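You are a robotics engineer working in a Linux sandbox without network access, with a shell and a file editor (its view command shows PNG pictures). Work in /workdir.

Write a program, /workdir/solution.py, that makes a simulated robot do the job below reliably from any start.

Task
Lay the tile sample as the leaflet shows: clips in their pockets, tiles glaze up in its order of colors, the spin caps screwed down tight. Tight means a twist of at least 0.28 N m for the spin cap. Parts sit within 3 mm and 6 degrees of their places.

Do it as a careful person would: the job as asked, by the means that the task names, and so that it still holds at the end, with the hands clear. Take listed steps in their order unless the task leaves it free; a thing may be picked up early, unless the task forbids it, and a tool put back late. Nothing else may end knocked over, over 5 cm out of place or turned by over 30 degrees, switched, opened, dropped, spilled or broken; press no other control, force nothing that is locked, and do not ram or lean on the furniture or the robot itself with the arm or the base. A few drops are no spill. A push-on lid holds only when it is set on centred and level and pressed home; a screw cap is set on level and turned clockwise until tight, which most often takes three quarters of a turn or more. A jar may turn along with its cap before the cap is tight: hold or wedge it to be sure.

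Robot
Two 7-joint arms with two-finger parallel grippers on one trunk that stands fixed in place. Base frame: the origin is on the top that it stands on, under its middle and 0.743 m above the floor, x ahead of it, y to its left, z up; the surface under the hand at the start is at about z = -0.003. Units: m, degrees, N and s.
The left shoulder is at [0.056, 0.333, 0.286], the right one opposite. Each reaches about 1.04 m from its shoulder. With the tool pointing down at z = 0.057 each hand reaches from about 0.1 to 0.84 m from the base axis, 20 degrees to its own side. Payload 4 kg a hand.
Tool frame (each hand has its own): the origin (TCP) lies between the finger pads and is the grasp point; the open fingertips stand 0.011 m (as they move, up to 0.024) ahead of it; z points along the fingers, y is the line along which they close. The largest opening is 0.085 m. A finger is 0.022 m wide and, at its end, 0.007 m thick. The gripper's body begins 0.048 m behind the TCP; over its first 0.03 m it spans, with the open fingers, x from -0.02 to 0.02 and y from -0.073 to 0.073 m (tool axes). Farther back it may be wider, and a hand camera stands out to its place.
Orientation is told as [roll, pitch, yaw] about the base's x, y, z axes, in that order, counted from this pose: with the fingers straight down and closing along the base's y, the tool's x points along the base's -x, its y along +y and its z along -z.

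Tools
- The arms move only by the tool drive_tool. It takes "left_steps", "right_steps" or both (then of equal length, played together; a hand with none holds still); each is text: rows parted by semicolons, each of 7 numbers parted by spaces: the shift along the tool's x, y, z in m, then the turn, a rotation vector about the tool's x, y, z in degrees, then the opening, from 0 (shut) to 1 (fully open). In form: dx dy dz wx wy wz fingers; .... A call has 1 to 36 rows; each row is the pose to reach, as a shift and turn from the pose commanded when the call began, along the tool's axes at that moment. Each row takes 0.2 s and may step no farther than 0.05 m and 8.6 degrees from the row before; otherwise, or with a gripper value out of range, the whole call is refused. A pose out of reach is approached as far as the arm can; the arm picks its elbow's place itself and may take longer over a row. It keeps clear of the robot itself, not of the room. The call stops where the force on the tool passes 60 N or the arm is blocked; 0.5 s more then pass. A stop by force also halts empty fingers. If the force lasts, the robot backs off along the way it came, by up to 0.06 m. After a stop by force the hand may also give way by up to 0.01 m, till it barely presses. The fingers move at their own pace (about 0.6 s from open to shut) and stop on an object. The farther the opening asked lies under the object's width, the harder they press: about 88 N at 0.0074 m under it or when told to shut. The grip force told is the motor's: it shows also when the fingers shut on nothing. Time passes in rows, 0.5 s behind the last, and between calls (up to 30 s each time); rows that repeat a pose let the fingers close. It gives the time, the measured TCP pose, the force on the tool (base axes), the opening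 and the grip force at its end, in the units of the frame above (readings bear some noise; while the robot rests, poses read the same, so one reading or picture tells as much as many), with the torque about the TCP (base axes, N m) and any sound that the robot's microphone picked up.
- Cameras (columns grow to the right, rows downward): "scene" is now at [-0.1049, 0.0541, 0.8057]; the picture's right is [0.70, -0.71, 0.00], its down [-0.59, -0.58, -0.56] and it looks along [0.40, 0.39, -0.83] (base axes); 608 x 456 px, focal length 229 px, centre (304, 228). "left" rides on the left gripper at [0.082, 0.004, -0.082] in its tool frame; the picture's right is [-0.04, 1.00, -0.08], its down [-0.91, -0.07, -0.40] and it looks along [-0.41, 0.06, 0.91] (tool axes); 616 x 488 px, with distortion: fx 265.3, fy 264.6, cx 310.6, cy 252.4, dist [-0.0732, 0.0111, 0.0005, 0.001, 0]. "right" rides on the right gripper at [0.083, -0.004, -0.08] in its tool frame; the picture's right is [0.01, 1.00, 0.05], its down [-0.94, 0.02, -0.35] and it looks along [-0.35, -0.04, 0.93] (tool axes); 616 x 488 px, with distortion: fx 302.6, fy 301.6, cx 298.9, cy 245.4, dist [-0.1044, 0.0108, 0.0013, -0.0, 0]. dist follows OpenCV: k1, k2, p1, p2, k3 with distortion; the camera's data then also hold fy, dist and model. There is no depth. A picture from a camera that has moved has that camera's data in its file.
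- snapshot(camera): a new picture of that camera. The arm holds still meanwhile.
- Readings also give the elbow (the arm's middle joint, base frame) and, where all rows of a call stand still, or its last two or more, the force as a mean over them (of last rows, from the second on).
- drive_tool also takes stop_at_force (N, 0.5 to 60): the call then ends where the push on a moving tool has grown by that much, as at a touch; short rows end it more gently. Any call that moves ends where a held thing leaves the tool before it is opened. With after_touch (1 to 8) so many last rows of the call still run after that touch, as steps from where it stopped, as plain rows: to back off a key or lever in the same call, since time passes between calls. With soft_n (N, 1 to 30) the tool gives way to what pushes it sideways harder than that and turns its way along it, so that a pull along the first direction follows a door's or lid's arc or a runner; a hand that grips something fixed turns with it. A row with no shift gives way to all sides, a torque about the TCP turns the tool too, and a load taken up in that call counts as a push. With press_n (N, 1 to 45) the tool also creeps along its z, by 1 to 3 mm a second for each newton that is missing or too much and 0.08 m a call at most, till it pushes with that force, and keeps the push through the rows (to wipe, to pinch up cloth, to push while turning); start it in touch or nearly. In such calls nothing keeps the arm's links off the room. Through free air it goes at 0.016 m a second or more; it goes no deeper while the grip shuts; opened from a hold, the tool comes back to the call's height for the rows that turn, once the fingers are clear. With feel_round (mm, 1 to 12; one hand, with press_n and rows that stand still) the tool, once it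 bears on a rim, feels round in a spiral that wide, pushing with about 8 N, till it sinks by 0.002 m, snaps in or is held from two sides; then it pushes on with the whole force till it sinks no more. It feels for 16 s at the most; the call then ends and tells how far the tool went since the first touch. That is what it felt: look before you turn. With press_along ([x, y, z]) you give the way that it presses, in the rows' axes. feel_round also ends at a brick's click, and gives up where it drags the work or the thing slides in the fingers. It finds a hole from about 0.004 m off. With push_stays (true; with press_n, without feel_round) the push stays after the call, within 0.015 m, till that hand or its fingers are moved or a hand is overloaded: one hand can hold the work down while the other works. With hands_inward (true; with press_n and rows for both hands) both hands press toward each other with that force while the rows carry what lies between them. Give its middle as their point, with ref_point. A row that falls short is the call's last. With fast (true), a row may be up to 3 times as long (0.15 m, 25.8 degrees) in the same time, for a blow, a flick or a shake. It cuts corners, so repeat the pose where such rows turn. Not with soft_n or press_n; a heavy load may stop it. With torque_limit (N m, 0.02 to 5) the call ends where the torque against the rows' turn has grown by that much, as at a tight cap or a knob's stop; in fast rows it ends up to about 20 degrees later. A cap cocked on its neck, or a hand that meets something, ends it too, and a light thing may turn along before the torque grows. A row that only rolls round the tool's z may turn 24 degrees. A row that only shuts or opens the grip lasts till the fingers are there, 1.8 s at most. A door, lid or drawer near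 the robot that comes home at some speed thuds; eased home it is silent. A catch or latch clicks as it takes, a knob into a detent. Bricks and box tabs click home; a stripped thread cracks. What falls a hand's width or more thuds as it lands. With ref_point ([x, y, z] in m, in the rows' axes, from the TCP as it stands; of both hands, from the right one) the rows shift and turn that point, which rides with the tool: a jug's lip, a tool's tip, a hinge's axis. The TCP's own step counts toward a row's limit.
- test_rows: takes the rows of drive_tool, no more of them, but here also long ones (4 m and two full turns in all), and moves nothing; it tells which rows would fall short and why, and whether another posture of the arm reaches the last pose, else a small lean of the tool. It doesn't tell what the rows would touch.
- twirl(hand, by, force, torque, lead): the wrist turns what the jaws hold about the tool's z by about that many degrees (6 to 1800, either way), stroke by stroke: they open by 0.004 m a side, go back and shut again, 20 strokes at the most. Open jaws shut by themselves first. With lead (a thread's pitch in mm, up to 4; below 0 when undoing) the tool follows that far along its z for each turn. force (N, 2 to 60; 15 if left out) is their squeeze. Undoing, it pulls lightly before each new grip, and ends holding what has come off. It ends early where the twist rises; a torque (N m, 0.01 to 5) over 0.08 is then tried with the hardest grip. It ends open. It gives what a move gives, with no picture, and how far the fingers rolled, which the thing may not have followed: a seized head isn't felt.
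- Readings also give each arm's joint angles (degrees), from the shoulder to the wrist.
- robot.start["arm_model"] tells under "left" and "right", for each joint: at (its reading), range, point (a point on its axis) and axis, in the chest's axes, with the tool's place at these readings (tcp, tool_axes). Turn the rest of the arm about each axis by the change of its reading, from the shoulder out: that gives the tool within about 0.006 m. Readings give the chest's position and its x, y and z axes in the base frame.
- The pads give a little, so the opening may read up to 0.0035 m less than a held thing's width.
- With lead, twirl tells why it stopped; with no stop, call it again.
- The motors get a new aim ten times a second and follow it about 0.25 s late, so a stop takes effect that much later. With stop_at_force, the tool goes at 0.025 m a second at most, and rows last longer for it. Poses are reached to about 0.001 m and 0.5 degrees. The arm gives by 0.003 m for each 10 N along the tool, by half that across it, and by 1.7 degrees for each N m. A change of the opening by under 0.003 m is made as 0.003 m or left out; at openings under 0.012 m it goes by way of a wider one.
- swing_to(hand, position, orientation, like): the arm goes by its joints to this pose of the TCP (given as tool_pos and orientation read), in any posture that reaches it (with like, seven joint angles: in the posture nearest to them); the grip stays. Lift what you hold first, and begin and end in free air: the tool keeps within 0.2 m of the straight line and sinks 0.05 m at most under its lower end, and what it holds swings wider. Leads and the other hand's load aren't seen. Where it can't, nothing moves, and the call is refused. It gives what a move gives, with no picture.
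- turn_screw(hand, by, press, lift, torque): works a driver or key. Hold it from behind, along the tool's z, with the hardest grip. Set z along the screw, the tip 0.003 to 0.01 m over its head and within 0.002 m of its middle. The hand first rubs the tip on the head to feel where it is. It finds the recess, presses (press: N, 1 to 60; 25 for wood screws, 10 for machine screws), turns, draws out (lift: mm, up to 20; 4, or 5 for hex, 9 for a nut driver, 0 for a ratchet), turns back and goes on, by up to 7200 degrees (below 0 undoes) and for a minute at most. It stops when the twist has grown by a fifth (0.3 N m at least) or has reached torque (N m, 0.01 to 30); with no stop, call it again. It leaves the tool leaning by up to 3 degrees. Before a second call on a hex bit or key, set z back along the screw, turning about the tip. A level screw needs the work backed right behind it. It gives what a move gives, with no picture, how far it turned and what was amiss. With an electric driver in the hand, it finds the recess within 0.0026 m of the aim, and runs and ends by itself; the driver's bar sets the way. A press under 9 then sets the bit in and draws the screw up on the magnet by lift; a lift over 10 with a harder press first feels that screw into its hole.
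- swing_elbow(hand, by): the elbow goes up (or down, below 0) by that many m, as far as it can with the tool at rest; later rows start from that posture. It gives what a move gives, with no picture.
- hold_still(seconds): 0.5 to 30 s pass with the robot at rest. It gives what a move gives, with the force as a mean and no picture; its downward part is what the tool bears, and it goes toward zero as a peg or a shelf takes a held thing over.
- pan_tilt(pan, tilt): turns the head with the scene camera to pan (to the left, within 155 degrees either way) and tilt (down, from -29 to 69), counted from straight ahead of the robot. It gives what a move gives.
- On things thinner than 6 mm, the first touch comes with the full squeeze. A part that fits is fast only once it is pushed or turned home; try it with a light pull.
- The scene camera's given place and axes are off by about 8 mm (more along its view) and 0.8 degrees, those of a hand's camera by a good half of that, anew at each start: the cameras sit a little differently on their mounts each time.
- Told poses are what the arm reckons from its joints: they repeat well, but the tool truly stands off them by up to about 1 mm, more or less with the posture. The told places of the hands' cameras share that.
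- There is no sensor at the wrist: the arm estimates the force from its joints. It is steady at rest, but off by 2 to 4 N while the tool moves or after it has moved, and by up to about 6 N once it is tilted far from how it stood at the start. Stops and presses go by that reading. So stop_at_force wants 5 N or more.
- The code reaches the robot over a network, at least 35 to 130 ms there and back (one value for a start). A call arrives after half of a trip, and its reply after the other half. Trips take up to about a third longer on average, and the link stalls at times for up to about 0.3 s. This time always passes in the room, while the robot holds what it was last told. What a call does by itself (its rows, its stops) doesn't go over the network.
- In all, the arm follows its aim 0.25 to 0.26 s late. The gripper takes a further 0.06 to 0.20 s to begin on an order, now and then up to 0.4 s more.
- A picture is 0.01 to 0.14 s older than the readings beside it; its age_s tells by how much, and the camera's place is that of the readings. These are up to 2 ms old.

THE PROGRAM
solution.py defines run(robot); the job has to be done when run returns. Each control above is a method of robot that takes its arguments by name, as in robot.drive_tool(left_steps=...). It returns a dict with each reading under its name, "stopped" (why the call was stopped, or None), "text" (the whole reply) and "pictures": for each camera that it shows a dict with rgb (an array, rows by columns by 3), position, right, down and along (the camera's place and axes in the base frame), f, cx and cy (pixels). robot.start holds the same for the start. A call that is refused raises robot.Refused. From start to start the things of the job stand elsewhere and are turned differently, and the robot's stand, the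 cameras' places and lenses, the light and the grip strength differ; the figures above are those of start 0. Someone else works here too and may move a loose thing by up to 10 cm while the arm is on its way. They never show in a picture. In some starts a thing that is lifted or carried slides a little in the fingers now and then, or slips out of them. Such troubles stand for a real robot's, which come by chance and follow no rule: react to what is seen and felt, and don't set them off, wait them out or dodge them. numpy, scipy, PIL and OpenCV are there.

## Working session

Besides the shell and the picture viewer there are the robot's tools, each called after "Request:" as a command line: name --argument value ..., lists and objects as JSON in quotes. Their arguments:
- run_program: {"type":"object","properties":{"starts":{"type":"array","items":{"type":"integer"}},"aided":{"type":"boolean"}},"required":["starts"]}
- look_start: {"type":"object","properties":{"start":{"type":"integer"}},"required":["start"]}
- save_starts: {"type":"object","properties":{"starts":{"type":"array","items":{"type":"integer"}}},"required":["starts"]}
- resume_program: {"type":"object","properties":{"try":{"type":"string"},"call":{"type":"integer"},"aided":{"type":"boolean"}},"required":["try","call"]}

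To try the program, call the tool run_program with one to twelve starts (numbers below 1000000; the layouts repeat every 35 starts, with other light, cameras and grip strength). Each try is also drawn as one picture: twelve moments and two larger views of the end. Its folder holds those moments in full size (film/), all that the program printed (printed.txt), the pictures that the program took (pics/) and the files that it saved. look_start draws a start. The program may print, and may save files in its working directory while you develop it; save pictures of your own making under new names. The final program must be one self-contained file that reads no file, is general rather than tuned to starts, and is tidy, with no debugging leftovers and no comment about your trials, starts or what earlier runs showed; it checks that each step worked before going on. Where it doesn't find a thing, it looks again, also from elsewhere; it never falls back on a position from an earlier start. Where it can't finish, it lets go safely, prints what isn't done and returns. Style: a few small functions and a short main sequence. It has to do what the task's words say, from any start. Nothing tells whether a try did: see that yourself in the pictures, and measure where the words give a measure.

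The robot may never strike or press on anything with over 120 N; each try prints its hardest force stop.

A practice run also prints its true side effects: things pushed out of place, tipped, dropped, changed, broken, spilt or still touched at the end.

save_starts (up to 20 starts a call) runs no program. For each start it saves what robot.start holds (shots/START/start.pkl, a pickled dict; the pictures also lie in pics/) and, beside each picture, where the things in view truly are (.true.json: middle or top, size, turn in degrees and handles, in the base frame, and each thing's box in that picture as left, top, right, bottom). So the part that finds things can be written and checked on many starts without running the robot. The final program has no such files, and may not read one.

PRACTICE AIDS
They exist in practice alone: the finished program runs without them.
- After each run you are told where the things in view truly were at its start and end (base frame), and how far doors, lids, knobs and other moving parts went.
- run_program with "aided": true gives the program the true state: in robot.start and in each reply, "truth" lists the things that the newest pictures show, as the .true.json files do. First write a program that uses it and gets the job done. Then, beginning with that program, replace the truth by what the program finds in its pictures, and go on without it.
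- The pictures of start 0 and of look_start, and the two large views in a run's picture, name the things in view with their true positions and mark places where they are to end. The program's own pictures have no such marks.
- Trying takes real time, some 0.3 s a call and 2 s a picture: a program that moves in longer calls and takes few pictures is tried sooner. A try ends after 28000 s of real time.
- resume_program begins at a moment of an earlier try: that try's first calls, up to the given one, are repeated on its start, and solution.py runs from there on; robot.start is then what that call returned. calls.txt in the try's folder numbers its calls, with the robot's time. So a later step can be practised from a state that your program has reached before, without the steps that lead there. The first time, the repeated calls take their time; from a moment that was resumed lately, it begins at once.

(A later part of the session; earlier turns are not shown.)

Request:
run_program --starts '[0,3,21,24]' --aided true

```text
start 0: the program ran to its end; ended at 918 s after 776 calls; force stops 0; side effects: none; picture: runs/023_start0/film.png
truly, at the start (base frame, m): green sample tile middle [0.208, 0.692, 0.002], turned -88.0 degrees; white sample tile middle [-0.005, 0.583, 0.002], turned -177.0 degrees; orange sample tile middle [0.372, 0.689, 0.002], turned -95.0 degrees; blue sample tile middle [0.295, 0.692, 0.002], turned -98.0 degrees; leveling clip middle [0.386, 0.299, 0.022], turned -160.0 degrees; leveling clip middle [-0.007, 0.4, 0.022], turned 52.0 degrees; leveling clip middle [0.199, 0.234, 0.022], turned 102.0 degrees; spin cap middle [0.191, 0.097, 0.011], turned -142.0 degrees; spin cap middle [0.263, 0.219, 0.011], turned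 -19.0 degrees; spin cap middle [0.329, 0.234, 0.011], turned 97.0 degrees; gooseneck spout middle [0.412, 0.052, 0.104], turned -175.0 degrees; soap pump middle [0.313, 0.011, 0.042], turned -155.0 degrees; blue valve cartridge middle [0.252, -0.016, 0.036], turned -85.0 degrees; red valve cartridge middle [0.193, -0.021, 0.036], turned -85.0 degrees; bonnet nut middle [0.228, -0.095, 0.005], turned -92.0 degrees; faucet leaflet middle [0.598, -0.262, 0.137], turned -85.0 degrees
truly, at the end (base frame, m): green sample tile middle [0.356, 0.45, 0.018], turned -85.0 degrees; white sample tile middle [0.297, 0.445, 0.018], turned -84.0 degrees; orange sample tile middle [0.24, 0.44, 0.018], turned -86.0 degrees; blue sample tile middle [0.181, 0.435, 0.018], turned -85.0 degrees; leveling clip middle [0.323, 0.49, 0.034], turned -88.0 degrees; leveling clip middle [0.208, 0.48, 0.034], turned -85.0 degrees; spin cap middle [0.208, 0.48, 0.055], turned 129.0 degrees; spin cap middle [0.272, 0.399, 0.055], turned -40.0 degrees; spin cap middle [0.323, 0.49, 0.055], turned 84.0 degrees; tile leaflet middle [0.536, 0.465, 0.137], turned -85.0 degrees; spout ring middle [0.254, -0.558, 0.007], turned -85.0 degrees; trim bell middle [0.343, -0.55, 0.014], turned -85.0 degrees
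  AFTER blue tile 1.0 [1.8 0.7 0.5 0.5 -0.4 -0.1] board [0.3 0.4 0.2]
  probe 0.4 [0.0 -0.0 10.0]
PLAN fetch cap final 0.0 0.1 w 0.0293 pitch 0 [-19.7 285.7 30.2 7.4 0.0 0.0] [31.3 307.3 56.7 -56.5 0.0 0.0] 637.7 real 539
  seen cap 0.97 [0.1 0.9 0.0 0.0 0.0 0.0]
  seen cap 0.96 [0.1 -0.3 0.0 0.0 0.0 0.0]
  gripped 0.0287 0.0293 [0.4 -0.1 0.2 -0.1 0.2 -0.0] [0.5, 2.4, -0.3]
  held 1.0 [0.7 -0.0 -0.8 -0.0 -0.2 0.0] 1.0 0.0287 
  held 1.0 [0.7 -0.1 -0.8 -0.0 0.2 0.0] 1.2 0.0287 
  touch [0.1 0.3 19.0 -0.1 -0.2 -0.1] [-0.3, 1.0, 1.5]
PLAN fetch cap final 0.4 1.4 w 0.0293 pitch 15 [-26.3 313.8 32.2 7.4 -1.9 14.9] [3.2 276.2 58.7 -43.3 10.3 10.9] 685.3 real 582
  seen cap 0.93 [-0.1 1.0 -0.0 0.0 0.0 -0.0]
  seen cap 0.94 [0.2 0.0 -0.0 0.0 0.0 0.0]
  gripped 0.0287 0.0293 [0.1 -0.2 -0.0 -0.1 0.1 -0.0] [1.1, 1.1, 0.7]
  held 1.0 [0.3 -0.1 -0.4 0.0 0.4 -0.0] 0.7 0.0287 
  held 0.98 [0.0 -0.1 -0.3 0.1 0.6 -0.0] 0.7 0.0287 
  touch [-0.2 0.2 19.5 0.4 -0.1 0.3] [-0.7, 1.9, 2.2]
PLAN fetch cap final 0.4 2.2 w 0.0293 pitch 15 [-73.1 321.7 32.2 -43.3 10.3 10.9] [30.5 266.1 58.7 -40.7 9.8 11.4] 734.7 real 625
  seen cap 0.9 [0.8 1.0 -0.0 0.0 -0.0 0.0]
  seen cap 0.9 [0.3 -0.2 0.0 -0.0 -0.0 -0.0]
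  gripped 0.0299 0.0293 [0.3 -0.0 0.4 0.1 0.0 0.4] [1.3, 1.6, 2.1]
  held 1.0 [-0.2 0.1 -0.3 -0.0 0.8 -0.0] 0.7 0.0299 
Looking again, as there is no clear way for the hand.
let go 0.0299 78.8 [0.5, 2.2, -1.4] [181.0 78.8 99.2] 756.1
PLAN put down cap STAGE 0 0.8 w 0.0299 pitch 15 [-54.6 301.9 31.6 -80.4 14.8 2.5] 764.7 real 685
laid clip 0.22 [-0.1 0.5 0.1 -0.1 0.0 -0.1]
laid clip 0.0 [-0.0 -0.1 0.0 0.1 -0.0 -0.0]
laid clip 0.72 [0.2 0.6 -0.2 -0.2 -0.2 0.8]
laid green tile 0.94 [-0.4 -1.1 -3.3 2.2 1.5 0.2]
laid white tile 1.0 [-0.4 -0.4 -1.1 0.2 0.5 0.2]
laid orange tile 0.97 [-0.5 1.9 -0.6 -0.7 0.5 1.7]
laid blue tile 0.85 [-0.8 -0.0 -0.9 0.1 0.8 0.3]
laid cap 0.97 [-0.2 -0.3 0.6 -0.2 0.1 0.1]
laid cap 0.96 [-0.3 -0.2 0.5 0.4 -0.1 -0.0]
 part cap 0.98 [293.4 141.2 -3.9 0.0 -0.0 15.8]
unreachable 2.2
unreachable 2.2
PLAN fetch cap final 0.5 2.2 w 0.0293 pitch 15 [-23.0 297.6 32.2 83.8 -14.9 1.6] [30.5 266.1 58.7 -40.7 9.8 11.4] 849.0 real 778
  seen cap 0.93 [-0.1 -0.2 -0.0 -0.0 0.0 0.0]
  seen cap 0.93 [0.1 0.1 0.0 -0.0 -0.0 0.0]
  gripped 0.0293 0.0293 [0.1 -0.4 -0.1 -0.0 -0.1 0.2] [1.1, 1.1, 1.4]
  held 0.96 [-0.0 -0.0 -0.5 0.0 0.8 -0.0] 1.0 0.0293 
route 35 0.03 0 0.018
  held 1.0 [0.3 -0.1 -0.9 0.0 0.6 -0.0] 1.3 0.0293 
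  touch [0.4 -0.2 19.0 -0.2 0.1 -0.2] [0.4, 0.9, 2.0]

start 3: the program crashed; ended at 2 s after 2 calls; force stops 0; side effects: none; picture: runs/023_start3/film.png
truly, at the start (base frame, m): green sample tile middle [0.309, 0.639, 0.001], turned -101.0 degrees; white sample tile middle [0.417, 0.589, 0.001], turned -76.0 degrees; orange sample tile middle [0.145, 0.566, 0.001], turned 0.0 degrees; blue sample tile middle [0.05, 0.452, 0.001], turned 9.0 degrees; leveling clip middle [0.116, 0.263, 0.02], turned -164.0 degrees; leveling clip middle [0.189, 0.213, 0.02], turned 90.0 degrees; leveling clip middle [0.182, 0.305, 0.02], turned -155.0 degrees; spin cap middle [0.307, 0.151, 0.01], turned 142.0 degrees; spin cap middle [0.317, 0.211, 0.01], turned 120.0 degrees; spin cap middle [0.463, 0.143, 0.01], turned 59.0 degrees; gooseneck spout middle [0.473, -0.004, 0.103], turned -175.0 degrees; soap pump middle [0.374, -0.045, 0.041], turned -155.0 degrees; blue valve cartridge middle [0.314, -0.072, 0.035], turned -85.0 degrees; red valve cartridge middle [0.254, -0.078, 0.035], turned -85.0 degrees; bonnet nut middle [0.226, -0.188, 0.004], turned -59.0 degrees
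truly, at the end (base frame, m): green sample tile middle [0.309, 0.639, 0.001], turned -101.0 degrees; white sample tile middle [0.417, 0.589, 0.001], turned -76.0 degrees; orange sample tile middle [0.145, 0.566, 0.001], turned 0.0 degrees; blue sample tile middle [0.05, 0.452, 0.001], turned 9.0 degrees; leveling clip middle [0.116, 0.263, 0.02], turned -164.0 degrees; leveling clip middle [0.189, 0.213, 0.02], turned 90.0 degrees; leveling clip middle [0.182, 0.305, 0.02], turned -155.0 degrees; spin cap middle [0.307, 0.151, 0.01], turned 142.0 degrees; spin cap middle [0.317, 0.211, 0.01], turned 120.0 degrees; spin cap middle [0.463, 0.143, 0.01], turned 59.0 degrees; gooseneck spout middle [0.473, -0.004, 0.103], turned -175.0 degrees; soap pump middle [0.374, -0.045, 0.041], turned -155.0 degrees; blue valve cartridge middle [0.314, -0.072, 0.035], turned -85.0 degrees; red valve cartridge middle [0.254, -0.078, 0.035], turned -85.0 degrees
Traceback (most recent call last):
  File "solution.py", line 1286, in run
    get_ready(robot, hand, bench)
    ~~~~~~~~~^^^^^^^^^^^^^^^^^^^^
  File "solution.py", line 834, in get_ready
    hand.swing("right", (0.2, -0.62, 0.4), -64)
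    ~~~~~~~~~~^^^^^^^^^^^^^^^^^^^^^^^^^^^^^^^^^
  File "solution.py", line 715, in swing
    self.reply = self.robot.swing_to(hand=side, position=list(position), orientation=[0, 0, wrap(bearing + 90)],
                 ~~~~~~~~~~~~~~~~~~~^^^^^^^^^^^^^^^^^^^^^^^^^^^^^^^^^^^^^^^^^^^^^^^^^^^^^^^^^^^^^^^^^^^^^^^^^^^^
Refused: it found no way there; nothing moved

start 21: the program ran to its end; ended at 895 s after 621 calls; force stops 0; side effects: sb green is still touched; picture: runs/023_start21/film.png
truly, at the start (base frame, m): green sample tile middle [0.305, 0.595, 0.002], turned -88.0 degrees; white sample tile middle [0.385, 0.583, 0.002], turned 85.0 degrees; orange sample tile middle [0.158, 0.531, 0.002], turned -109.0 degrees; blue sample tile middle [0.459, 0.616, 0.002], turned 82.0 degrees; leveling clip middle [0.323, 0.039, 0.021], turned 13.0 degrees; leveling clip middle [0.482, 0.336, 0.021], turned 0.0 degrees; leveling clip middle [0.347, 0.192, 0.021], turned -9.0 degrees; spin cap middle [0.156, 0.27, 0.01], turned -91.0 degrees; spin cap middle [0.245, 0.041, 0.01], turned 87.0 degrees; spin cap middle [0.212, 0.169, 0.01], turned -115.0 degrees; gooseneck spout middle [0.457, -0.031, 0.104], turned -179.0 degrees; soap pump middle [0.355, -0.066, 0.042], turned -159.0 degrees; blue valve cartridge middle [0.293, -0.089, 0.036], turned -89.0 degrees; red valve cartridge middle [0.233, -0.09, 0.036], turned -89.0 degrees; tile leaflet middle [0.607, 0.373, 0.137], turned -89.0 degrees; bonnet nut middle [0.217, -0.222, 0.005], turned -32.0 degrees
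truly, at the end (base frame, m): green sample tile middle [0.315, 0.597, 0.002], turned -87.0 degrees; white sample tile middle [0.385, 0.583, 0.002], turned 85.0 degrees; orange sample tile middle [0.158, 0.531, 0.002], turned -109.0 degrees; blue sample tile middle [0.459, 0.616, 0.002], turned 82.0 degrees; leveling clip middle [0.339, 0.325, 0.033], turned -89.0 degrees; leveling clip middle [0.281, 0.408, 0.033], turned 91.0 degrees; leveling clip middle [0.393, 0.41, 0.033], turned 91.0 degrees; spin cap middle [0.156, 0.27, 0.01], turned -91.0 degrees; spin cap middle [0.245, 0.041, 0.01], turned 87.0 degrees; spin cap middle [0.212, 0.169, 0.01], turned -115.0 degrees; tile leaflet middle [0.607, 0.373, 0.137], turned -89.0 degrees; spout ring middle [0.26, -0.63, 0.006], turned -89.0 degrees; trim bell middle [0.35, -0.628, 0.013], turned -89.0 degrees
 2.1 -0.0 0.0 92.8]
 part white tile 1.0 [385.3 582.4 2.1 0.0 -0.0 85.1]
 part blue tile 1.0 [459.5 616.2 2.1 0.0 -0.0 82.2]
 part orange tile 0.98 [158.7 531.5 2.0 0.0 -0.0 71.3]
 part cap 0.98 [155.7 269.8 2.2 -0.0 -0.0 17.6]
 part cap 0.98 [212.3 169.2 2.1 -0.0 -0.0 32.4]
 part cap 0.96 [245.4 41.4 2.1 0.0 -0.0 64.5]
PLAN fetch green tile final 0.1 0.2 w 0.0521 pitch 0 [46.5 367.2 28.1 46.3 -0.0 0.0] [6.2 364.0 51.5 85.1 -0.0 -0.0] 606.6 real 534
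  seen green tile 0.84 [-0.0 0.3 -0.0 0.0 -0.0 -0.3]
  seen green tile 0.94 [0.2 0.1 -0.0 0.0 0.0 -0.0]
  gripped 0.0424 0.0521 [0.5 0.2 -1.0 -0.2 0.1 -0.1] [0.6, 0.9, 4.1]
Looking again, as the green tile is not in the fingers.
let go 0.0424 0.6 [0.6, 0.9, 4.1] [312.4 597.2 29.1] 649.6
laid clip 0.76 [0.0 -0.3 -0.4 -0.3 -0.1 0.5]
laid clip 0.77 [0.1 -0.1 -0.4 0.0 -0.3 0.8]
laid clip 0.77 [0.2 -0.2 0.1 -0.1 0.3 0.3]
 part green tile 1.0 [314.2 596.6 2.1 -0.0 0.0 92.9]
 part white tile 1.0 [385.3 582.3 2.1 0.0 -0.0 85.1]
 part blue tile 1.0 [459.5 616.1 2.1 0.0 -0.0 82.2]
 part orange tile 0.99 [158.7 531.4 2.0 0.0 0.0 71.3]
 part cap 0.98 [155.7 269.9 2.2 -0.0 -0.0 32.5]
 part cap 0.98 [212.2 169.2 2.1 0.0 -0.0 28.0]
 part cap 0.96 [245.3 41.4 2.1 0.0 -0.0 55.1]
PLAN fetch green tile final 0.1 0.2 w 0.0521 pitch 0 [46.4 368.4 28.1 46.5 -0.0 0.0] [6.2 364.0 51.5 85.1 -0.0 -0.0] 723.9 real 639
  seen green tile 0.92 [-0.5 0.1 -0.0 0.0 -0.0 -0.3]
  seen green tile 0.89 [0.7 0.3 0.0 0.0 0.0 -0.0]
  gripped 0.0424 0.0521 [0.2 -0.0 -1.1 0.0 0.2 -0.2] [0.4, -0.4, 4.6]
Looking again, as the green tile is not in the fingers.
let go 0.0424 0.1 [0.4, -0.4, 4.6] [313.8 597.1 29.2] 771.9
laid clip 0.75 [0.1 -0.3 -0.4 -0.6 0.1 0.6]
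laid clip 0.77 [0.0 -0.1 -0.3 -0.0 -0.0 1.0]
laid clip 0.77 [0.2 -0.1 0.1 0.0 0.2 0.4]
 part green tile 1.0 [313.6 596.5 2.1 -0.0 0.0 92.6]
 part white tile 1.0 [385.2 582.3 2.1 0.0 -0.0 85.0]
 part blue tile 1.0 [459.4 616.2 2.1 0.0 -0.0 82.2]
 part orange tile 0.98 [158.6 531.5 2.0 0.0 -0.0 71.3]
 part cap 0.99 [212.3 169.1 2.1 0.0 -0.0 42.1]
 part cap 0.98 [155.7 269.8 2.2 -0.0 -0.0 17.1]
 part cap 0.96 [245.3 41.4 2.1 0.0 -0.0 53.2]
PLAN fetch green tile final 0.1 0.2 w 0.0521 pitch 0 [46.4 367.9 28.1 46.2 -0.0 0.0] [6.2 364.0 51.5 85.1 -0.0 -0.0] 846.8 real 748
  seen green tile 0.84 [-0.1 0.4 -0.0 0.0 -0.0 -0.2]
  seen green tile 0.95 [-1.1 -0.2 -0.1 -0.0 -0.0 -0.1]
  gripped 0.0424 0.0521 [0.3 -0.4 -1.1 -0.1 0.1 -0.1] [0.3, -2.3, 4.3]
Looking again, as the green tile is not in the fingers.

start 24: the program crashed; ended at 85 s after 82 calls; force stops 0; side effects: none; picture: runs/023_start24/film.png
truly, at the start (base frame, m): green sample tile middle [0.061, 0.207, -0.001], turned -30.0 degrees; white sample tile middle [0.243, 0.214, -0.001], turned 88.0 degrees; orange sample tile middle [0.34, 0.229, -0.001], turned -91.0 degrees; blue sample tile middle [0.438, 0.212, -0.001], turned 69.0 degrees; leveling clip middle [0.411, -0.135, 0.016], turned -96.0 degrees; leveling clip middle [0.078, 0.041, 0.016], turned -42.0 degrees; leveling clip middle [0.298, -0.196, 0.016], turned -37.0 degrees; spin cap middle [0.159, -0.203, 0.007], turned 98.0 degrees; spin cap middle [0.142, -0.062, 0.007], turned -66.0 degrees; spin cap middle [0.379, -0.295, 0.007], turned 177.0 degrees; tile leaflet middle [0.584, 0.001, 0.122], turned -87.0 degrees; gooseneck spout middle [0.421, -0.387, 0.102], turned 180.0 degrees; soap pump middle [0.318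, -0.419, 0.04], turned -160.0 degrees; blue valve cartridge middle [0.256, -0.44, 0.034], turned -90.0 degrees
truly, at the end (base frame, m): green sample tile middle [0.061, 0.207, -0.001], turned -30.0 degrees; white sample tile middle [0.243, 0.214, -0.001], turned 88.0 degrees; orange sample tile middle [0.34, 0.229, -0.001], turned -91.0 degrees; blue sample tile middle [0.438, 0.212, -0.001], turned 69.0 degrees; leveling clip middle [0.411, -0.135, 0.016], turned -96.0 degrees; leveling clip middle [0.078, 0.041, 0.016], turned -42.0 degrees; leveling clip middle [0.298, -0.196, 0.016], turned -37.0 degrees; spin cap middle [0.159, -0.203, 0.007], turned 98.0 degrees; spin cap middle [0.142, -0.062, 0.007], turned -66.0 degrees; spin cap middle [0.379, -0.295, 0.007], turned 177.0 degrees; gooseneck spout middle [0.421, -0.387, 0.102], turned 180.0 degrees; soap pump middle [0.318, -0.419, 0.04], turned -160.0 degrees; red valve cartridge middle [0.196, -0.44, 0.034], turned -90.0 degrees; blue valve cartridge middle [0.256, -0.44, 0.034], turned -90.0 degrees; bonnet nut middle [0.27, -0.557, 0.003], turned -101.0 degrees
scene 0.9152 [0.3 0.0 0.0]
   ! None clock: 84.5
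left_tool_pos: [0.2221, -0.2454, 0.3483]
left_orientation: [14.1, 2.5, -174.6]
left_force: [-1.3, 0.3, 1.7]
left_ft_torque: [0.02, -0.2, 0
Traceback (most recent call last):
  File "solution.py", line 1287, in run
    survey(hand, bench)
    ~~~~~~^^^^^^^^^^^^^
  File "solution.py", line 888, in survey
    stereo = [(view, [hand.look_from(shift) for shift in ((0.03, 0, 0), (-0.03, 0.03, 0))])
                      ~~~~~~~~~~~~~~^^^^^^^
  File "solution.py", line 710, in look_from
    self.drive([self.aim @ pose(shift)])
    ~~~~~~~~~~^^^^^^^^^^^^^^^^^^^^^^^^^^
  File "solution.py", line 665, in drive
    raise Trouble(stopped or "the arm fell short")
<run_path>.Trouble: the arm fell short
```

```bash
cd /workdir; for d in runs/023*; do echo $d; grep -v "^ part\|seen\|square\|^laid\|gripped\|calibr\|press\|AFTER\|touch" $d/printed.txt | awk '!/held/ || /SLID/' | cut -c1-170; done
```

```text
runs/023_start0
scene 0.5205 [0.3 0.4 0.0]
  probe 0.1 [80.0 -0.0 5.3]
['green', 'white', 'orange', 'blue']
PLAN fetch clip final 0.2 0.4 w 0.0027 pitch -5 [-7.7 302.5 40.3 27.7 2.3 -4.4] [26.4 295.8 61.7 68.4 4.6 -1.8] 187.3 real 183
PLAN fetch clip final 1.0 2.6 w 0.0027 pitch 25 [-53.6 284.3 41.8 -23.9 10.1 22.9] [45.6 286.6 63.2 49.3 -18.9 16.3] 259.1 real 216
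  board 0.83 [0.2 0.1 0.5 0.1 0.0 -0.0]
PLAN fetch clip final 5.2 8.9 w 0.0123 pitch 30 [139.1 257.9 41.6 3.1 -1.6 30.0] [28.0 348.6 63.1 -23.1 11.8 27.6] 307.6 real 256
PLAN fetch green tile final 0.0 0.2 w 0.0539 pitch 0 [67.7 391.3 21.8 23.8 -0.0 0.0] [22.0 318.2 45.7 72.9 -0.0 0.0] 359.3 real 297
  probe 3.7 [80.0 -0.0 -0.0]
  RUBBED [-1.0 0.1] [-1.0, 2.9, 9.3]
  probe 0.3 [-80.0 -0.0 0.0]
unreachable 3.6
unreachable 3.6
unreachable 3.8
unreachable 3.9
unreachable 3.9
unreachable 4.0
unreachable 4.0
unreachable 4.0
unreachable 4.1
unreachable 4.1
unreachable 4.2
unreachable 4.4
unreachable 4.5
unreachable 4.6
PLAN fetch white tile final 1.3 4.6 w 0.0539 pitch 10 [92.0 256.3 23.5 -88.8 10.0 0.2] [36.1 287.8 47.3 58.8 -8.6 5.2] 423.7 real 360
route 37 0 0.07 0.01
  probe 0.6 [80.0 -0.0 0.3]
PLAN fetch orange tile final 3.1 5.1 w 0.0539 pitch 20 [55.5 567.2 24.4 29.8 -9.9 17.4] [52.0 276.7 48.2 42.9 -13.6 14.7] 486.0 real 405
route 21 0 0.07 0.009
  probe 2.7 [80.0 -0.0 10.0]
  RUBBED [-0.8 -0.6] [-0.6, 2.7, 8.0]
  probe 0.2 [80.0 -0.0 10.0]
PLAN fetch blue tile final 1.0 4.9 w 0.0539 pitch 25 [62.8 557.1 24.6 19.1 -8.2 23.6] [65.1 263.0 48.5 29.7 -12.4 21.7] 548.8 real 459
route 21 0 -0.07 0.021
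route 21 0 0.07 0.009
route 14 0.03 0 0.021
  probe 5.8 [0.0 -0.0 10.0]
  RUBBED [0.4 -0.9] [0.2, 1.7, 2.1]
  probe 1.5 [0.0 -0.0 10.0]
  RUBBED [-0.9 -0.3] [-1.3, 5.0, 7.9]
  probe 0.4 [0.0 -0.0 10.0]
PLAN fetch cap final 0.0 0.1 w 0.0293 pitch 0 [-19.7 285.7 30.2 7.4 0.0 0.0] [31.3 307.3 56.7 -56.5 0.0 0.0] 637.7 real 539
PLAN fetch cap final 0.4 1.4 w 0.0293 pitch 15 [-26.3 313.8 32.2 7.4 -1.9 14.9] [3.2 276.2 58.7 -43.3 10.3 10.9] 685.3 real 582
PLAN fetch cap final 0.4 2.2 w 0.0293 pitch 15 [-73.1 321.7 32.2 -43.3 10.3 10.9] [30.5 266.1 58.7 -40.7 9.8 11.4] 734.7 real 625
Looking again, as there is no clear way for the hand.
let go 0.0299 78.8 [0.5, 2.2, -1.4] [181.0 78.8 99.2] 756.1
PLAN put down cap STAGE 0 0.8 w 0.0299 pitch 15 [-54.6 301.9 31.6 -80.4 14.8 2.5] 764.7 real 685
unreachable 2.2
unreachable 2.2
PLAN fetch cap final 0.5 2.2 w 0.0293 pitch 15 [-23.0 297.6 32.2 83.8 -14.9 1.6] [30.5 266.1 58.7 -40.7 9.8 11.4] 849.0 real 778
route 35 0.03 0 0.018
runs/023_start21
scene 0.8481 [0.3 0.4 0.0]
  probe 5.8 [-80.0 -0.0 0.0]
['green', 'white', 'orange', 'blue']
PLAN fetch clip final 0.0 0.2 w 0.0026 pitch 0 [-25.6 318.2 44.8 16.4 0.0 0.0] [13.5 342.5 65.9 77.7 -0.0 -0.0] 184.2 real 186
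PLAN fetch clip final 0.3 1.6 w 0.0026 pitch -5 [-51.5 379.2 45.7 65.0 4.5 -2.1] [4.9 279.3 66.7 -93.6 -5.0 0.3] 261.2 real 225
PLAN fetch clip STAGE 0.6 5.2 w 0.0026 pitch -20 [1.5 312.0 47.2 -2.7 -1.0 -20.0] [-42.3 296.1 47.2 62.3 17.7 -9.3] 311.8 real 267
PLAN fetch clip final 0.4 1.4 w 0.0026 pitch 15 [-18.4 422.5 46.9 38.4 -9.3 11.8] [36.3 272.2 67.8 55.0 -12.3 8.6] 350.8 real 294
route 24 0.03 0 0.021
PLAN fetch green tile final 0.1 0.2 w 0.0521 pitch 0 [47.3 361.0 28.1 44.6 -0.0 0.0] [6.2 364.0 51.5 85.1 -0.0 -0.0] 393.5 real 330
Looking again, as the green tile is not in the fingers.
let go 0.0424 0.8 [1.2, 1.7, 3.6] [304.7 594.3 29.0] 413.2
PLAN fetch green tile final 0.1 0.2 w 0.0521 pitch 0 [47.0 363.5 28.1 45.0 -0.0 0.0] [6.2 364.0 51.5 85.1 -0.0 -0.0] 487.6 real 431
Looking again, as the green tile is not in the fingers.
let go 0.0424 0.4 [1.2, -1.5, 5.4] [307.4 595.6 29.1] 531.6
PLAN fetch green tile final 0.1 0.2 w 0.0521 pitch 0 [46.5 367.2 28.1 46.3 -0.0 0.0] [6.2 364.0 51.5 85.1 -0.0 -0.0] 606.6 real 534
Looking again, as the green tile is not in the fingers.
let go 0.0424 0.6 [0.6, 0.9, 4.1] [312.4 597.2 29.1] 649.6
PLAN fetch green tile final 0.1 0.2 w 0.0521 pitch 0 [46.4 368.4 28.1 46.5 -0.0 0.0] [6.2 364.0 51.5 85.1 -0.0 -0.0] 723.9 real 639
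Looking again, as the green tile is not in the fingers.
let go 0.0424 0.1 [0.4, -0.4, 4.6] [313.8 597.1 29.2] 771.9
PLAN fetch green tile final 0.1 0.2 w 0.0521 pitch 0 [46.4 367.9 28.1 46.2 -0.0 0.0] [6.2 364.0 51.5 85.1 -0.0 -0.0] 846.8 real 748
Looking again, as the green tile is not in the fingers.
runs/023_start24
scene 0.9152 [0.3 0.0 0.0]
   ! None clock: 84.5
left_tool_pos: [0.2221, -0.2454, 0.3483]
left_orientation: [14.1, 2.5, -174.6]
left_force: [-1.3, 0.3, 1.7]
left_ft_torque: [0.02, -0.2, 0
Traceback (most recent call last):
  File "solution.py", line 1287, in run
    survey(hand, bench)
    ~~~~~~^^^^^^^^^^^^^
  File "solution.py", line 888, in survey
    stereo = [(view, [hand.look_from(shift) for shift in ((0.03, 0, 0), (-0.03, 0.03, 0))])
                      ~~~~~~~~~~~~~~^^^^^^^
  File "solution.py", line 710, in look_from
    self.drive([self.aim @ pose(shift)])
    ~~~~~~~~~~^^^^^^^^^^^^^^^^^^^^^^^^^^
  File "solution.py", line 665, in drive
    raise Trouble(stopped or "the arm fell short")
<run_path>.Trouble: the arm fell short
runs/023_start3
Traceback (most recent call last):
  File "solution.py", line 1286, in run
    get_ready(robot, hand, bench)
    ~~~~~~~~~^^^^^^^^^^^^^^^^^^^^
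  File "solution.py", line 834, in get_ready
    hand.swing("right", (0.2, -0.62, 0.4), -64)
    ~~~~~~~~~~^^^^^^^^^^^^^^^^^^^^^^^^^^^^^^^^^
  File "solution.py", line 715, in swing
    self.reply = self.robot.swing_to(hand=side, position=list(position), orientation=[0, 0, wrap(bearing + 90)],
                 ~~~~~~~~~~~~~~~~~~~^^^^^^^^^^^^^^^^^^^^^^^^^^^^^^^^^^^^^^^^^^^^^^^^^^^^^^^^^^^^^^^^^^^^^^^^^^^^
Refused: it found no way there; nothing moved
```

```bash
cd /workdir && cat mk.sh rs.sh ed.py pr.sh && wc -l src/*.py && cat src/a_geo.py src/b_models.py src/c_view.py
```

```text
#!/bin/bash
# mk.sh [checkpoint.pkl] [extra.py]
cd /workdir; cat src/*.py > core.py; cp core.py solution.py
[ -n "$1" ] && python -c "
import base64,zlib;print('RESUME=%r'%base64.b64encode(zlib.compress(open('$1','rb').read())))" >> solution.py
[ -n "$2" ] && cat $2 >> solution.py
python -m pyflakes core.py 2>/dev/null | grep -v imported; python -c "import core"
#!/bin/bash
# rs.sh run time [extra]: build for resuming at a checkpoint, print the call number
d=$(ls -d /workdir/runs/$1* | head -1); f=$(ls $d/cp_$2*.pkl | head -1); t=$(basename $f .pkl | cut -c4-); /workdir/mk.sh $f $3
awk -v t=$t '$2>t-0.5 && $2<t+0.5' $d/calls.txt; basename $d
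def sub(f,a,b):
    import glob
    f=glob.glob(f'/workdir/src/{f}*')[0] if len(f)==1 else f
    s=open(f).read(); assert s.count(a)==1,(f,s.count(a),a); open(f,'w').write(s.replace(a,b))
def cut(f,a,z,b):
    "replace from a up to (not including) z"
    import glob
    f=glob.glob(f'/workdir/src/{f}*')[0] if len(f)==1 else f
    s=open(f).read(); assert s.count(a)==1,(f,s.count(a),a); i=s.index(a); j=s.index(z,i+len(a)) if z else len(s); open(f,'w').write(s[:i]+b+s[j:])
#!/bin/bash
d=$(ls -d /workdir/runs/* | tail -1); echo $d
sed -e 's/; the commanded pose.*//' -e 's/stopped in row [0-9]* (left hand)://' -e "s/the left tool went since the first touch/went/" $d/printed.txt | cut -c1-${1:-200}
  150 src/a_geo.py
   55 src/b_models.py
  132 src/c_view.py
  102 src/d_board.py
  146 src/e_parts.py
  134 src/f_hand.py
  189 src/g_bench.py
  143 src/h_plan.py
  239 src/i_skills.py
   29 src/z_debug.py
 1319 total
"""Lay the tile sample: clips into their pockets, tiles in the leaflet's order, spin caps tight.

The left hand does the work. Its camera is calibrated on the board, every part is measured by
fitting its outline to the pictures, and every step is checked by touch and by sight.
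Lengths are in metres, angles in degrees; poses are 4 x 4 matrices in the base frame.
"""
import collections
import functools
import itertools

import cv2
import numpy as np
from numpy.linalg import inv, norm
from scipy import ndimage
from scipy.optimize import linear_sum_assignment, minimize
from scipy.spatial import Delaunay, cKDTree
from scipy.spatial.transform import Rotation

UP = np.array([0.0, 0.0, 1.0])


class Trouble(Exception):
    """A step did not work."""


# ---------------------------------------------------------------- poses and shapes

def pose(position=(0, 0, 0), turn=(0, 0, 0)):
    """The pose made of a position and a rotation vector."""
    matrix = np.eye(4)
    matrix[:3, :3] = cv2.Rodrigues(np.radians(np.array(turn, float)))[0]
    matrix[:3, 3] = position
    return matrix


def turned(yaw):
    return pose(turn=(0, 0, yaw))


def raised(place, height):
    return pose((0, 0, height)) @ place


def apply(place, points):
    return np.asarray(points) @ place[:3, :3].T + place[:3, 3]


def turn_of(place):
    return Rotation.from_matrix(place[:3, :3]).as_rotvec(degrees=True)


def heading(vector):
    return np.degrees(np.arctan2(vector[1], vector[0]))


def tilt_of(place):
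    return np.degrees(np.arccos(np.clip(place[2, 2], -1, 1)))


def wrap(angle, period=360):
    return (angle + period / 2) % period - period / 2


def unit(vectors):
    return vectors / np.maximum(norm(vectors, axis=-1, keepdims=True), 1e-12)


def grid(frame, half_x, half_y, step):
    """Points in the frame's x-y plane, x along the rows and y along the columns."""
    x, y = np.meshgrid(*(np.arange(-round(h / step), round(h / step) + 1) * step for h in (half_x, half_y)), indexing="ij")
    return apply(frame, np.dstack([x, y, 0 * x]))


class Shape:
    """Convex solids, each as planes and corners, and points along the edges. A row of `edges`
    holds a point, the edge's direction and the normals of the two faces that meet there."""

    def __init__(self, solids=(), edges=()):
        self.solids = list(solids)
        self.edges = np.reshape(edges, (-1, 4, 3)).astype(float)

    def __add__(self, other):
        return Shape(self.solids + other.solids, np.vstack([self.edges, other.edges]))

    def at(self, place):
        edges = self.edges @ place[:3, :3].T
        edges[:, 0] += place[:3, 3]
        back = inv(place)
        return Shape([(planes @ back, apply(place, corners)) for planes, corners in self.solids], edges)

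    def scaled(self, scale):
        return Shape([(planes * (1, 1, 1, scale), corners * scale) for planes, corners in self.solids],
                     self.edges * [[scale], [1], [1], [1]])

    def without_lines(self):
        return Shape(self.solids, self.edges[norm(self.edges[:, 2] + self.edges[:, 3], axis=1) > 0.1])

    def corners(self):
        return np.vstack([corners for _, corners in self.solids])

    def distance(self, points):
        """About how far each point lies outside the shape."""
        gaps = [(points @ planes[:, :3].T + planes[:, 3]).max(-1) for planes, _ in self.solids]
        return np.min(gaps, axis=0) if gaps else np.ones(points.shape[:-1])

    def hides(self, eye, points, margin):
        """Which points the shape, grown by the margin, hides from the eye."""
        hidden = np.zeros(len(points), bool)
        for planes, _ in self.solids:
            rate = (eye - points) @ planes[:, :3].T + 1e-12
            cut = (margin - points @ planes[:, :3].T - planes[:, 3]) / rate
            hidden |= np.where(rate < 0, cut, 0).max(1) < np.where(rate > 0, cut, 1).min(1)
        return hidden


def edge(start, end, face, other_face, spacing):
    count = max(1, int(norm(end - start) / spacing))
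    return [[start + (end - start) * (k + 0.5) / count, unit(end - start), face, other_face]
            for k in range(count)]


def prism(outline, low, high, spacing=0.003):
    """An upright prism over a counter-clockwise convex outline."""
    foot = np.column_stack([outline, np.full(len(outline), low)])
    rise = (high - low) * UP
    sides = unit(np.cross(np.roll(foot, -1, 0) - foot, UP))
    edges = []
    for a, b, side, last in zip(foot, np.roll(foot, -1, 0), sides, np.roll(sides, 1, 0)):
        edges += edge(a + rise, b + rise, UP, side, spacing) + edge(a, b, -UP, side, spacing)
        edges += edge(a, a + rise, last, side, spacing) if high - low > 2 * spacing else []
    planes = np.vstack([np.column_stack([sides, -(sides * foot).sum(1)]), [0, 0, 1, -high], [0, 0, -1, low]])
    return Shape([(planes, np.vstack([foot, foot + rise]))], edges)


def box(half_x, half_y, low, high, middle=(0, 0), spacing=0.003):
    return prism(np.array([(1, 1), (-1, 1), (-1, -1), (1, -1)]) * (half_x, half_y) + middle, low, high, spacing)


def cylinder(radius, low, high, sides=24, spacing=0.003):
    angles = np.arange(sides) * 2 * np.pi / sides
    return prism(radius * np.column_stack([np.cos(angles), np.sin(angles)]), low, high, spacing)


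def rim(shape, facing=1):
    """The top edges of a prism alone: as they are (1), as those of a hole (-1), or as lines that always show (0)."""
    edges = shape.edges[shape.edges[:, 2, 2] > 0.5].copy()
    edges[:, 3] = edges[:, 3] * facing if facing else -UP
    return Shape([], edges)


# ---------------------------------------------------------------- the kit at its nominal size, and the robot

PITCH, RAIL_TOP, POCKET_DEPTH, BOARD_HEIGHT = 0.0537, 0.0036, 0.0022, 0.0147
TILE_TOP, BLADE_TOP, CAP_TOP, LEAD = 0.010, 0.0455, 0.026, 0.004
TIGHT = 0.28 + 0.12
POCKETS = [(PITCH, 0.04), (0, -0.04), (-PITCH, 0.04)]
SLOTS = [(k * PITCH, 0) for k in (1.5, 0.5, -0.5, -1.5)]
FRAME, BED = box(0.1222, 0.0918, -1, RAIL_TOP, spacing=0.008), box(0.1064, 0.076, -1, RAIL_TOP, spacing=0.008)
HOLLOWS = sum((box(0.0164, 0.0144, -0.01, 0, middle, 0.005) for middle in POCKETS), Shape())
BOARD_LINES = rim(FRAME) + rim(BED, -1) + rim(HOLLOWS, -1) + rim(HOLLOWS.at(pose(-POCKET_DEPTH * UP)))
BOARD = box(0.1222, 0.0918, -BOARD_HEIGHT, RAIL_TOP, spacing=1)
GLAZE = rim(box(0.0746, 0.0246, 0, 0.0097, spacing=0.005), 0)
ENDS = Shape([], GLAZE.edges[abs(GLAZE.edges[:, 1, 1]) > 0.5])
SHAPES = {
    "clip": box(0.014, 0.016, 0.0023, 0.0024) + box(0.0055, 0.00125, 0.0024, BLADE_TOP),
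    "tile": Shape(box(0.075, 0.025, 0, 0.0097).solids) + GLAZE + ENDS + ENDS,
    "cap": cylinder(0.02, 0, 0.0024) + cylinder(0.0128, 0.006, CAP_TOP) + rim(cylinder(0.007, 0, CAP_TOP), 0),
}
HUES = {"clip": (53, 18), "cap": (0, 15)}
GLAZES = {"green": (128, 0.35, 1.0), "white": (0, 0, 1.8), "orange": (21, 0.74, 1.5), "blue": (221, 0.53, 1.2)}

MAST = cylinder(0.05, -0.02, 0.055, 8, 1) + box(0.088, 0.026, 0.075, 0.11, (-0.012, 0), 1) + box(0.03, 0.02, 0, 0.4, (-0.012, 0), 1)
BASES = sum((cylinder(0.047, -0.02, 0.33, 8, 1).at(pose((0.06, y, 0))) for y in (0.33, -0.33)), MAST)
SHOULDER = np.array([0.06, 0.33, 0.286])
WRIST = np.array([0, 0, -0.3095])
DOWN = pose(turn=(180, 0, 0))
BACK = pose(-0.07 * UP)


def fingertip(width):
    """How far the fingertips stand ahead of the TCP."""
    return np.interp(width, [0, 0.025, 0.05, 0.07, 0.085], [0.024, 0.0238, 0.0208, 0.0162, 0.011])


def fingers(width, spacing=1):
    tip = fingertip(width)
    shape = box(0.025, 0.07, -0.1, -0.056, spacing=spacing)
    for side in (-1, 1):
        shape += box(0.011, 0.004, tip - 0.038, tip, (0, side * (width / 2 + 0.0036)), spacing)
        shape += box(0.02, 0.016, -0.06, tip - 0.025, (0, side * (width / 2 + 0.017)), spacing)
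    return shape


@functools.cache
def hand_points(width):
    """Points over the hand's surface in the tool frame, with its wrist and camera."""
    tip = fingertip(width)
    shape = cylinder(0.047, -0.34, -0.08, 14, 0.015) + box(0.022, 0.066 + width / 10, -0.11, -0.046, spacing=0.01)
    shape += box(0.022, 0.022, -0.115, -0.07, (0.087, 0), 0.01) + box(0.018, 0.048, -0.18, -0.135, (0.058, 0), 0.01)
    for side in (-1, 1):
        shape += box(0.011, 0.0038, tip - 0.038, tip, (0, side * (width / 2 + 0.0038)), 0.0035)
        shape += box(0.021, 0.018, -0.05, tip - 0.036, (0, side * (width / 2 + 0.02)), 0.006)
    return np.vstack([shape.edges[:, 0], shape.corners()])


# ---------------------------------------------------------------- pictures and outline fitting

class View:
    """A picture with its camera. `cover` is the shape of the fingers in front of it."""

    def __init__(self, picture, mount=np.eye(4), cover=Shape()):
        self.rgb = cv2.GaussianBlur(np.asarray(picture["rgb"], np.float32), (0, 0), 0.7)
        axes = np.column_stack([picture[key] for key in ("right", "down", "along")])
        self.told = pose(picture["position"], Rotation.from_matrix(axes).as_rotvec(degrees=True))
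        self.camera = self.told @ mount
        self.cover = cover + BASES
        self.focal = np.array([picture["f"], picture.get("fy", picture["f"])])
        self.centre = np.array([picture["cx"], picture["cy"]]) - 0.5
        self.lens = np.array(picture.get("dist", np.zeros(5)), float)
        self.clear = np.float32(~self.silhouette(self.cover, 6))

    @property
    def eye(self):
        return self.camera[:3, 3]

    def project(self, points):
        local = (points - self.eye) @ self.camera[:3, :3]
        x, y = np.moveaxis(local[..., :2] / np.maximum(local[..., 2:], 1e-3), -1, 0).clip(-2.5, 2.5)
        k1, k2, p1, p2, k3 = self.lens
        r = np.minimum(x * x + y * y, 3.5)
        gain = 1 + r * (k1 + r * (k2 + r * k3)) + 2 * (p1 * y + p2 * x)
        return np.stack([x * gain + p2 * r, y * gain + p1 * r], -1) * self.focal + self.centre

    def rays(self, pixels):
        plain = cv2.undistortPoints(((pixels - self.centre) / self.focal).reshape(-1, 1, 2), np.eye(3), self.lens)
        return np.insert(plain.reshape(pixels.shape), 2, 1, axis=-1) @ self.camera[:3, :3].T

    def holds(self, pixels, border=4):
        return ((pixels >= border) & (pixels < np.array(self.rgb.shape[1::-1]) - 1 - border)).all(-1)

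    def sample(self, pixels, image=None):
        """The picture's values at a two-dimensional array of pixels."""
        image = self.rgb if image is None else image
        return cv2.remap(image, pixels.astype(np.float32), None, cv2.INTER_LINEAR, borderMode=cv2.BORDER_REPLICATE)

    def colours(self, points, image=None):
        """The picture's values at a grid of points; NaN where it does not show them."""
        pixels = self.project(points)
        values = self.sample(pixels, image)
        values[~self.holds(pixels) | (self.sample(pixels, self.clear) < 1)] = np.nan
        return values

    def silhouette(self, shape, grow=0):
        mask = np.zeros(self.rgb.shape[:2], np.uint8)
        for _, corners in shape.solids:
            points = np.linspace(*np.split(corners, 2), 12).reshape(-1, 3)
            points = points[unit(points - self.eye) @ self.camera[:3, 2] > 0.4]
            if len(points):
                cv2.fillConvexPoly(mask, cv2.convexHull(np.int32(self.project(points) * 16)), 1, shift=4)
        return cv2.dilate(mask, np.ones((2 * grow + 1, 2 * grow + 1))) > 0


def outline(view, shape, place, others):
    """The edge points that show against their background: in the shape's frame, as pixels, and their normals."""
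    solid = shape.at(place)
    points, along, face, other_face = np.moveaxis(solid.edges, 1, 0)
    sight = unit(view.eye - points)
    keep = np.flatnonzero(((sight * face).sum(1) * (sight * other_face).sum(1) < 0) & view.holds(view.project(points)))
    behind = points - 0.1 * sight * (norm(face + other_face, axis=1, keepdims=True) > 0.1)
    keep = keep[~solid.hides(view.eye, behind[keep], -1e-4) & ~view.cover.hides(view.eye, points[keep], 0.0015)
                & ~others.hides(view.eye, points[keep], 0.001)]
    pixels = view.project(points[keep])
    normals = unit(view.project(points[keep] + 1e-4 * along[keep]) - pixels)[:, ::-1] * (1, -1)
    outward = view.project(points[keep] + 1e-4 * (face + other_face)[keep]) - pixels
    return shape.edges[keep, 0], pixels, normals * np.where((outward * normals).sum(1) < 0, -1, 1)[:, None]


def match_edges(view, shape, place, others, reach):
    """Shift the whole outline onto the picture's edges, then find the step in colour next to each of its
    points. Gives points, pixels, normals and weights."""
    points, pixels, normals = outline(view, shape, place, others)
    if len(points) == 0:
        return points, pixels, normals, np.zeros(0)
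    offsets = np.arange(-reach - 1, reach + 1.1, 0.25)
    profile = view.sample(pixels[:, None] + offsets[:, None] * normals[:, None])
    slope = 4 * ndimage.gaussian_filter1d(profile, 2, axis=1, order=1, mode="nearest")
    sharp = norm(slope - 0.6 * slope.mean(-1, keepdims=True), axis=-1)
    peak = (sharp[:, 1:-1] > sharp[:, :-2]) & (sharp[:, 1:-1] >= sharp[:, 2:])
    shifts = grid(np.eye(4), reach, reach, reach / 8)[..., :2].reshape(-1, 2)
    moves = normals @ shifts[norm(shifts, axis=1) <= reach].T
    support = np.take_along_axis(np.minimum(sharp, 12), np.int32(4 * (moves - offsets[0]) + 0.5), 1)
    common = moves[:, (support * (1 - 0.25 * (moves / reach) ** 2)).sum(0).argmax(), None]
    best = (peak * sharp[:, 1:-1] * np.exp(-((offsets[1:-1] - common) / (1 + reach / 3)) ** 2)).argmax(1) + 1
    before, here, after = (sharp[np.arange(len(best)), best + k] for k in (-1, 0, 1))
    found = offsets[best] + np.clip(0.125 * (after - before) / np.maximum(2 * here - before - after, 1e-6), -0.2, 0.2)
    return points, pixels + found[:, None] * normals, normals, np.clip(here / 5 - 0.4, 0, 1)


def misfit(view, matches, place):
    points, pixels, normals, weights = matches
    return ((view.project(apply(place, points)) - pixels) * normals).sum(1) * weights


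def fit(views, shape, place, freedom, others=Shape(), reaches=(8, 5, 3, 2)):
    """Refine a pose until the shape's outline lies on the pictures' edges. `freedom` tells how far it is
    expected to be off along and about its own axes. Gives the pose and the share of the outline that fits."""
    def moved(step):
        return place @ pose(*np.split(step * freedom, 2))

    def errors(step):
        return np.concatenate([misfit(view, match, moved(step)) for view, match in zip(views, matches)])

    step = np.zeros(6)
    for reach in reaches:
        matches = [match_edges(view, shape, moved(step), others, reach) for view in views]
        step = robust_solve(errors, step, reach / 4)
    return moved(step), share_fitted(errors(step), matches)


def share_fitted(errors, matches):
    weights = np.concatenate([match[3] for match in matches])
    return ((abs(errors) < 1.3 * weights) & (weights > 0.3)).sum() / max(len(weights), 12)


def robust_solve(errors, step, tolerance):
    """Least squares that ignores errors far over the tolerance and holds each unknown loosely near zero."""
    for _ in range(2):
        error = errors(step)
        slope = np.column_stack([(errors(step + 1e-3 * axis) - error) * 1e3 for axis in np.eye(len(step))])
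        change = np.zeros(len(step))
        for _ in range(4):
            weighted = slope.T / (1 + ((error + slope @ change) / tolerance) ** 2)
            change = -np.linalg.solve(weighted @ slope + np.eye(len(step)), weighted @ error + step)
        step = step + change
    return step
```

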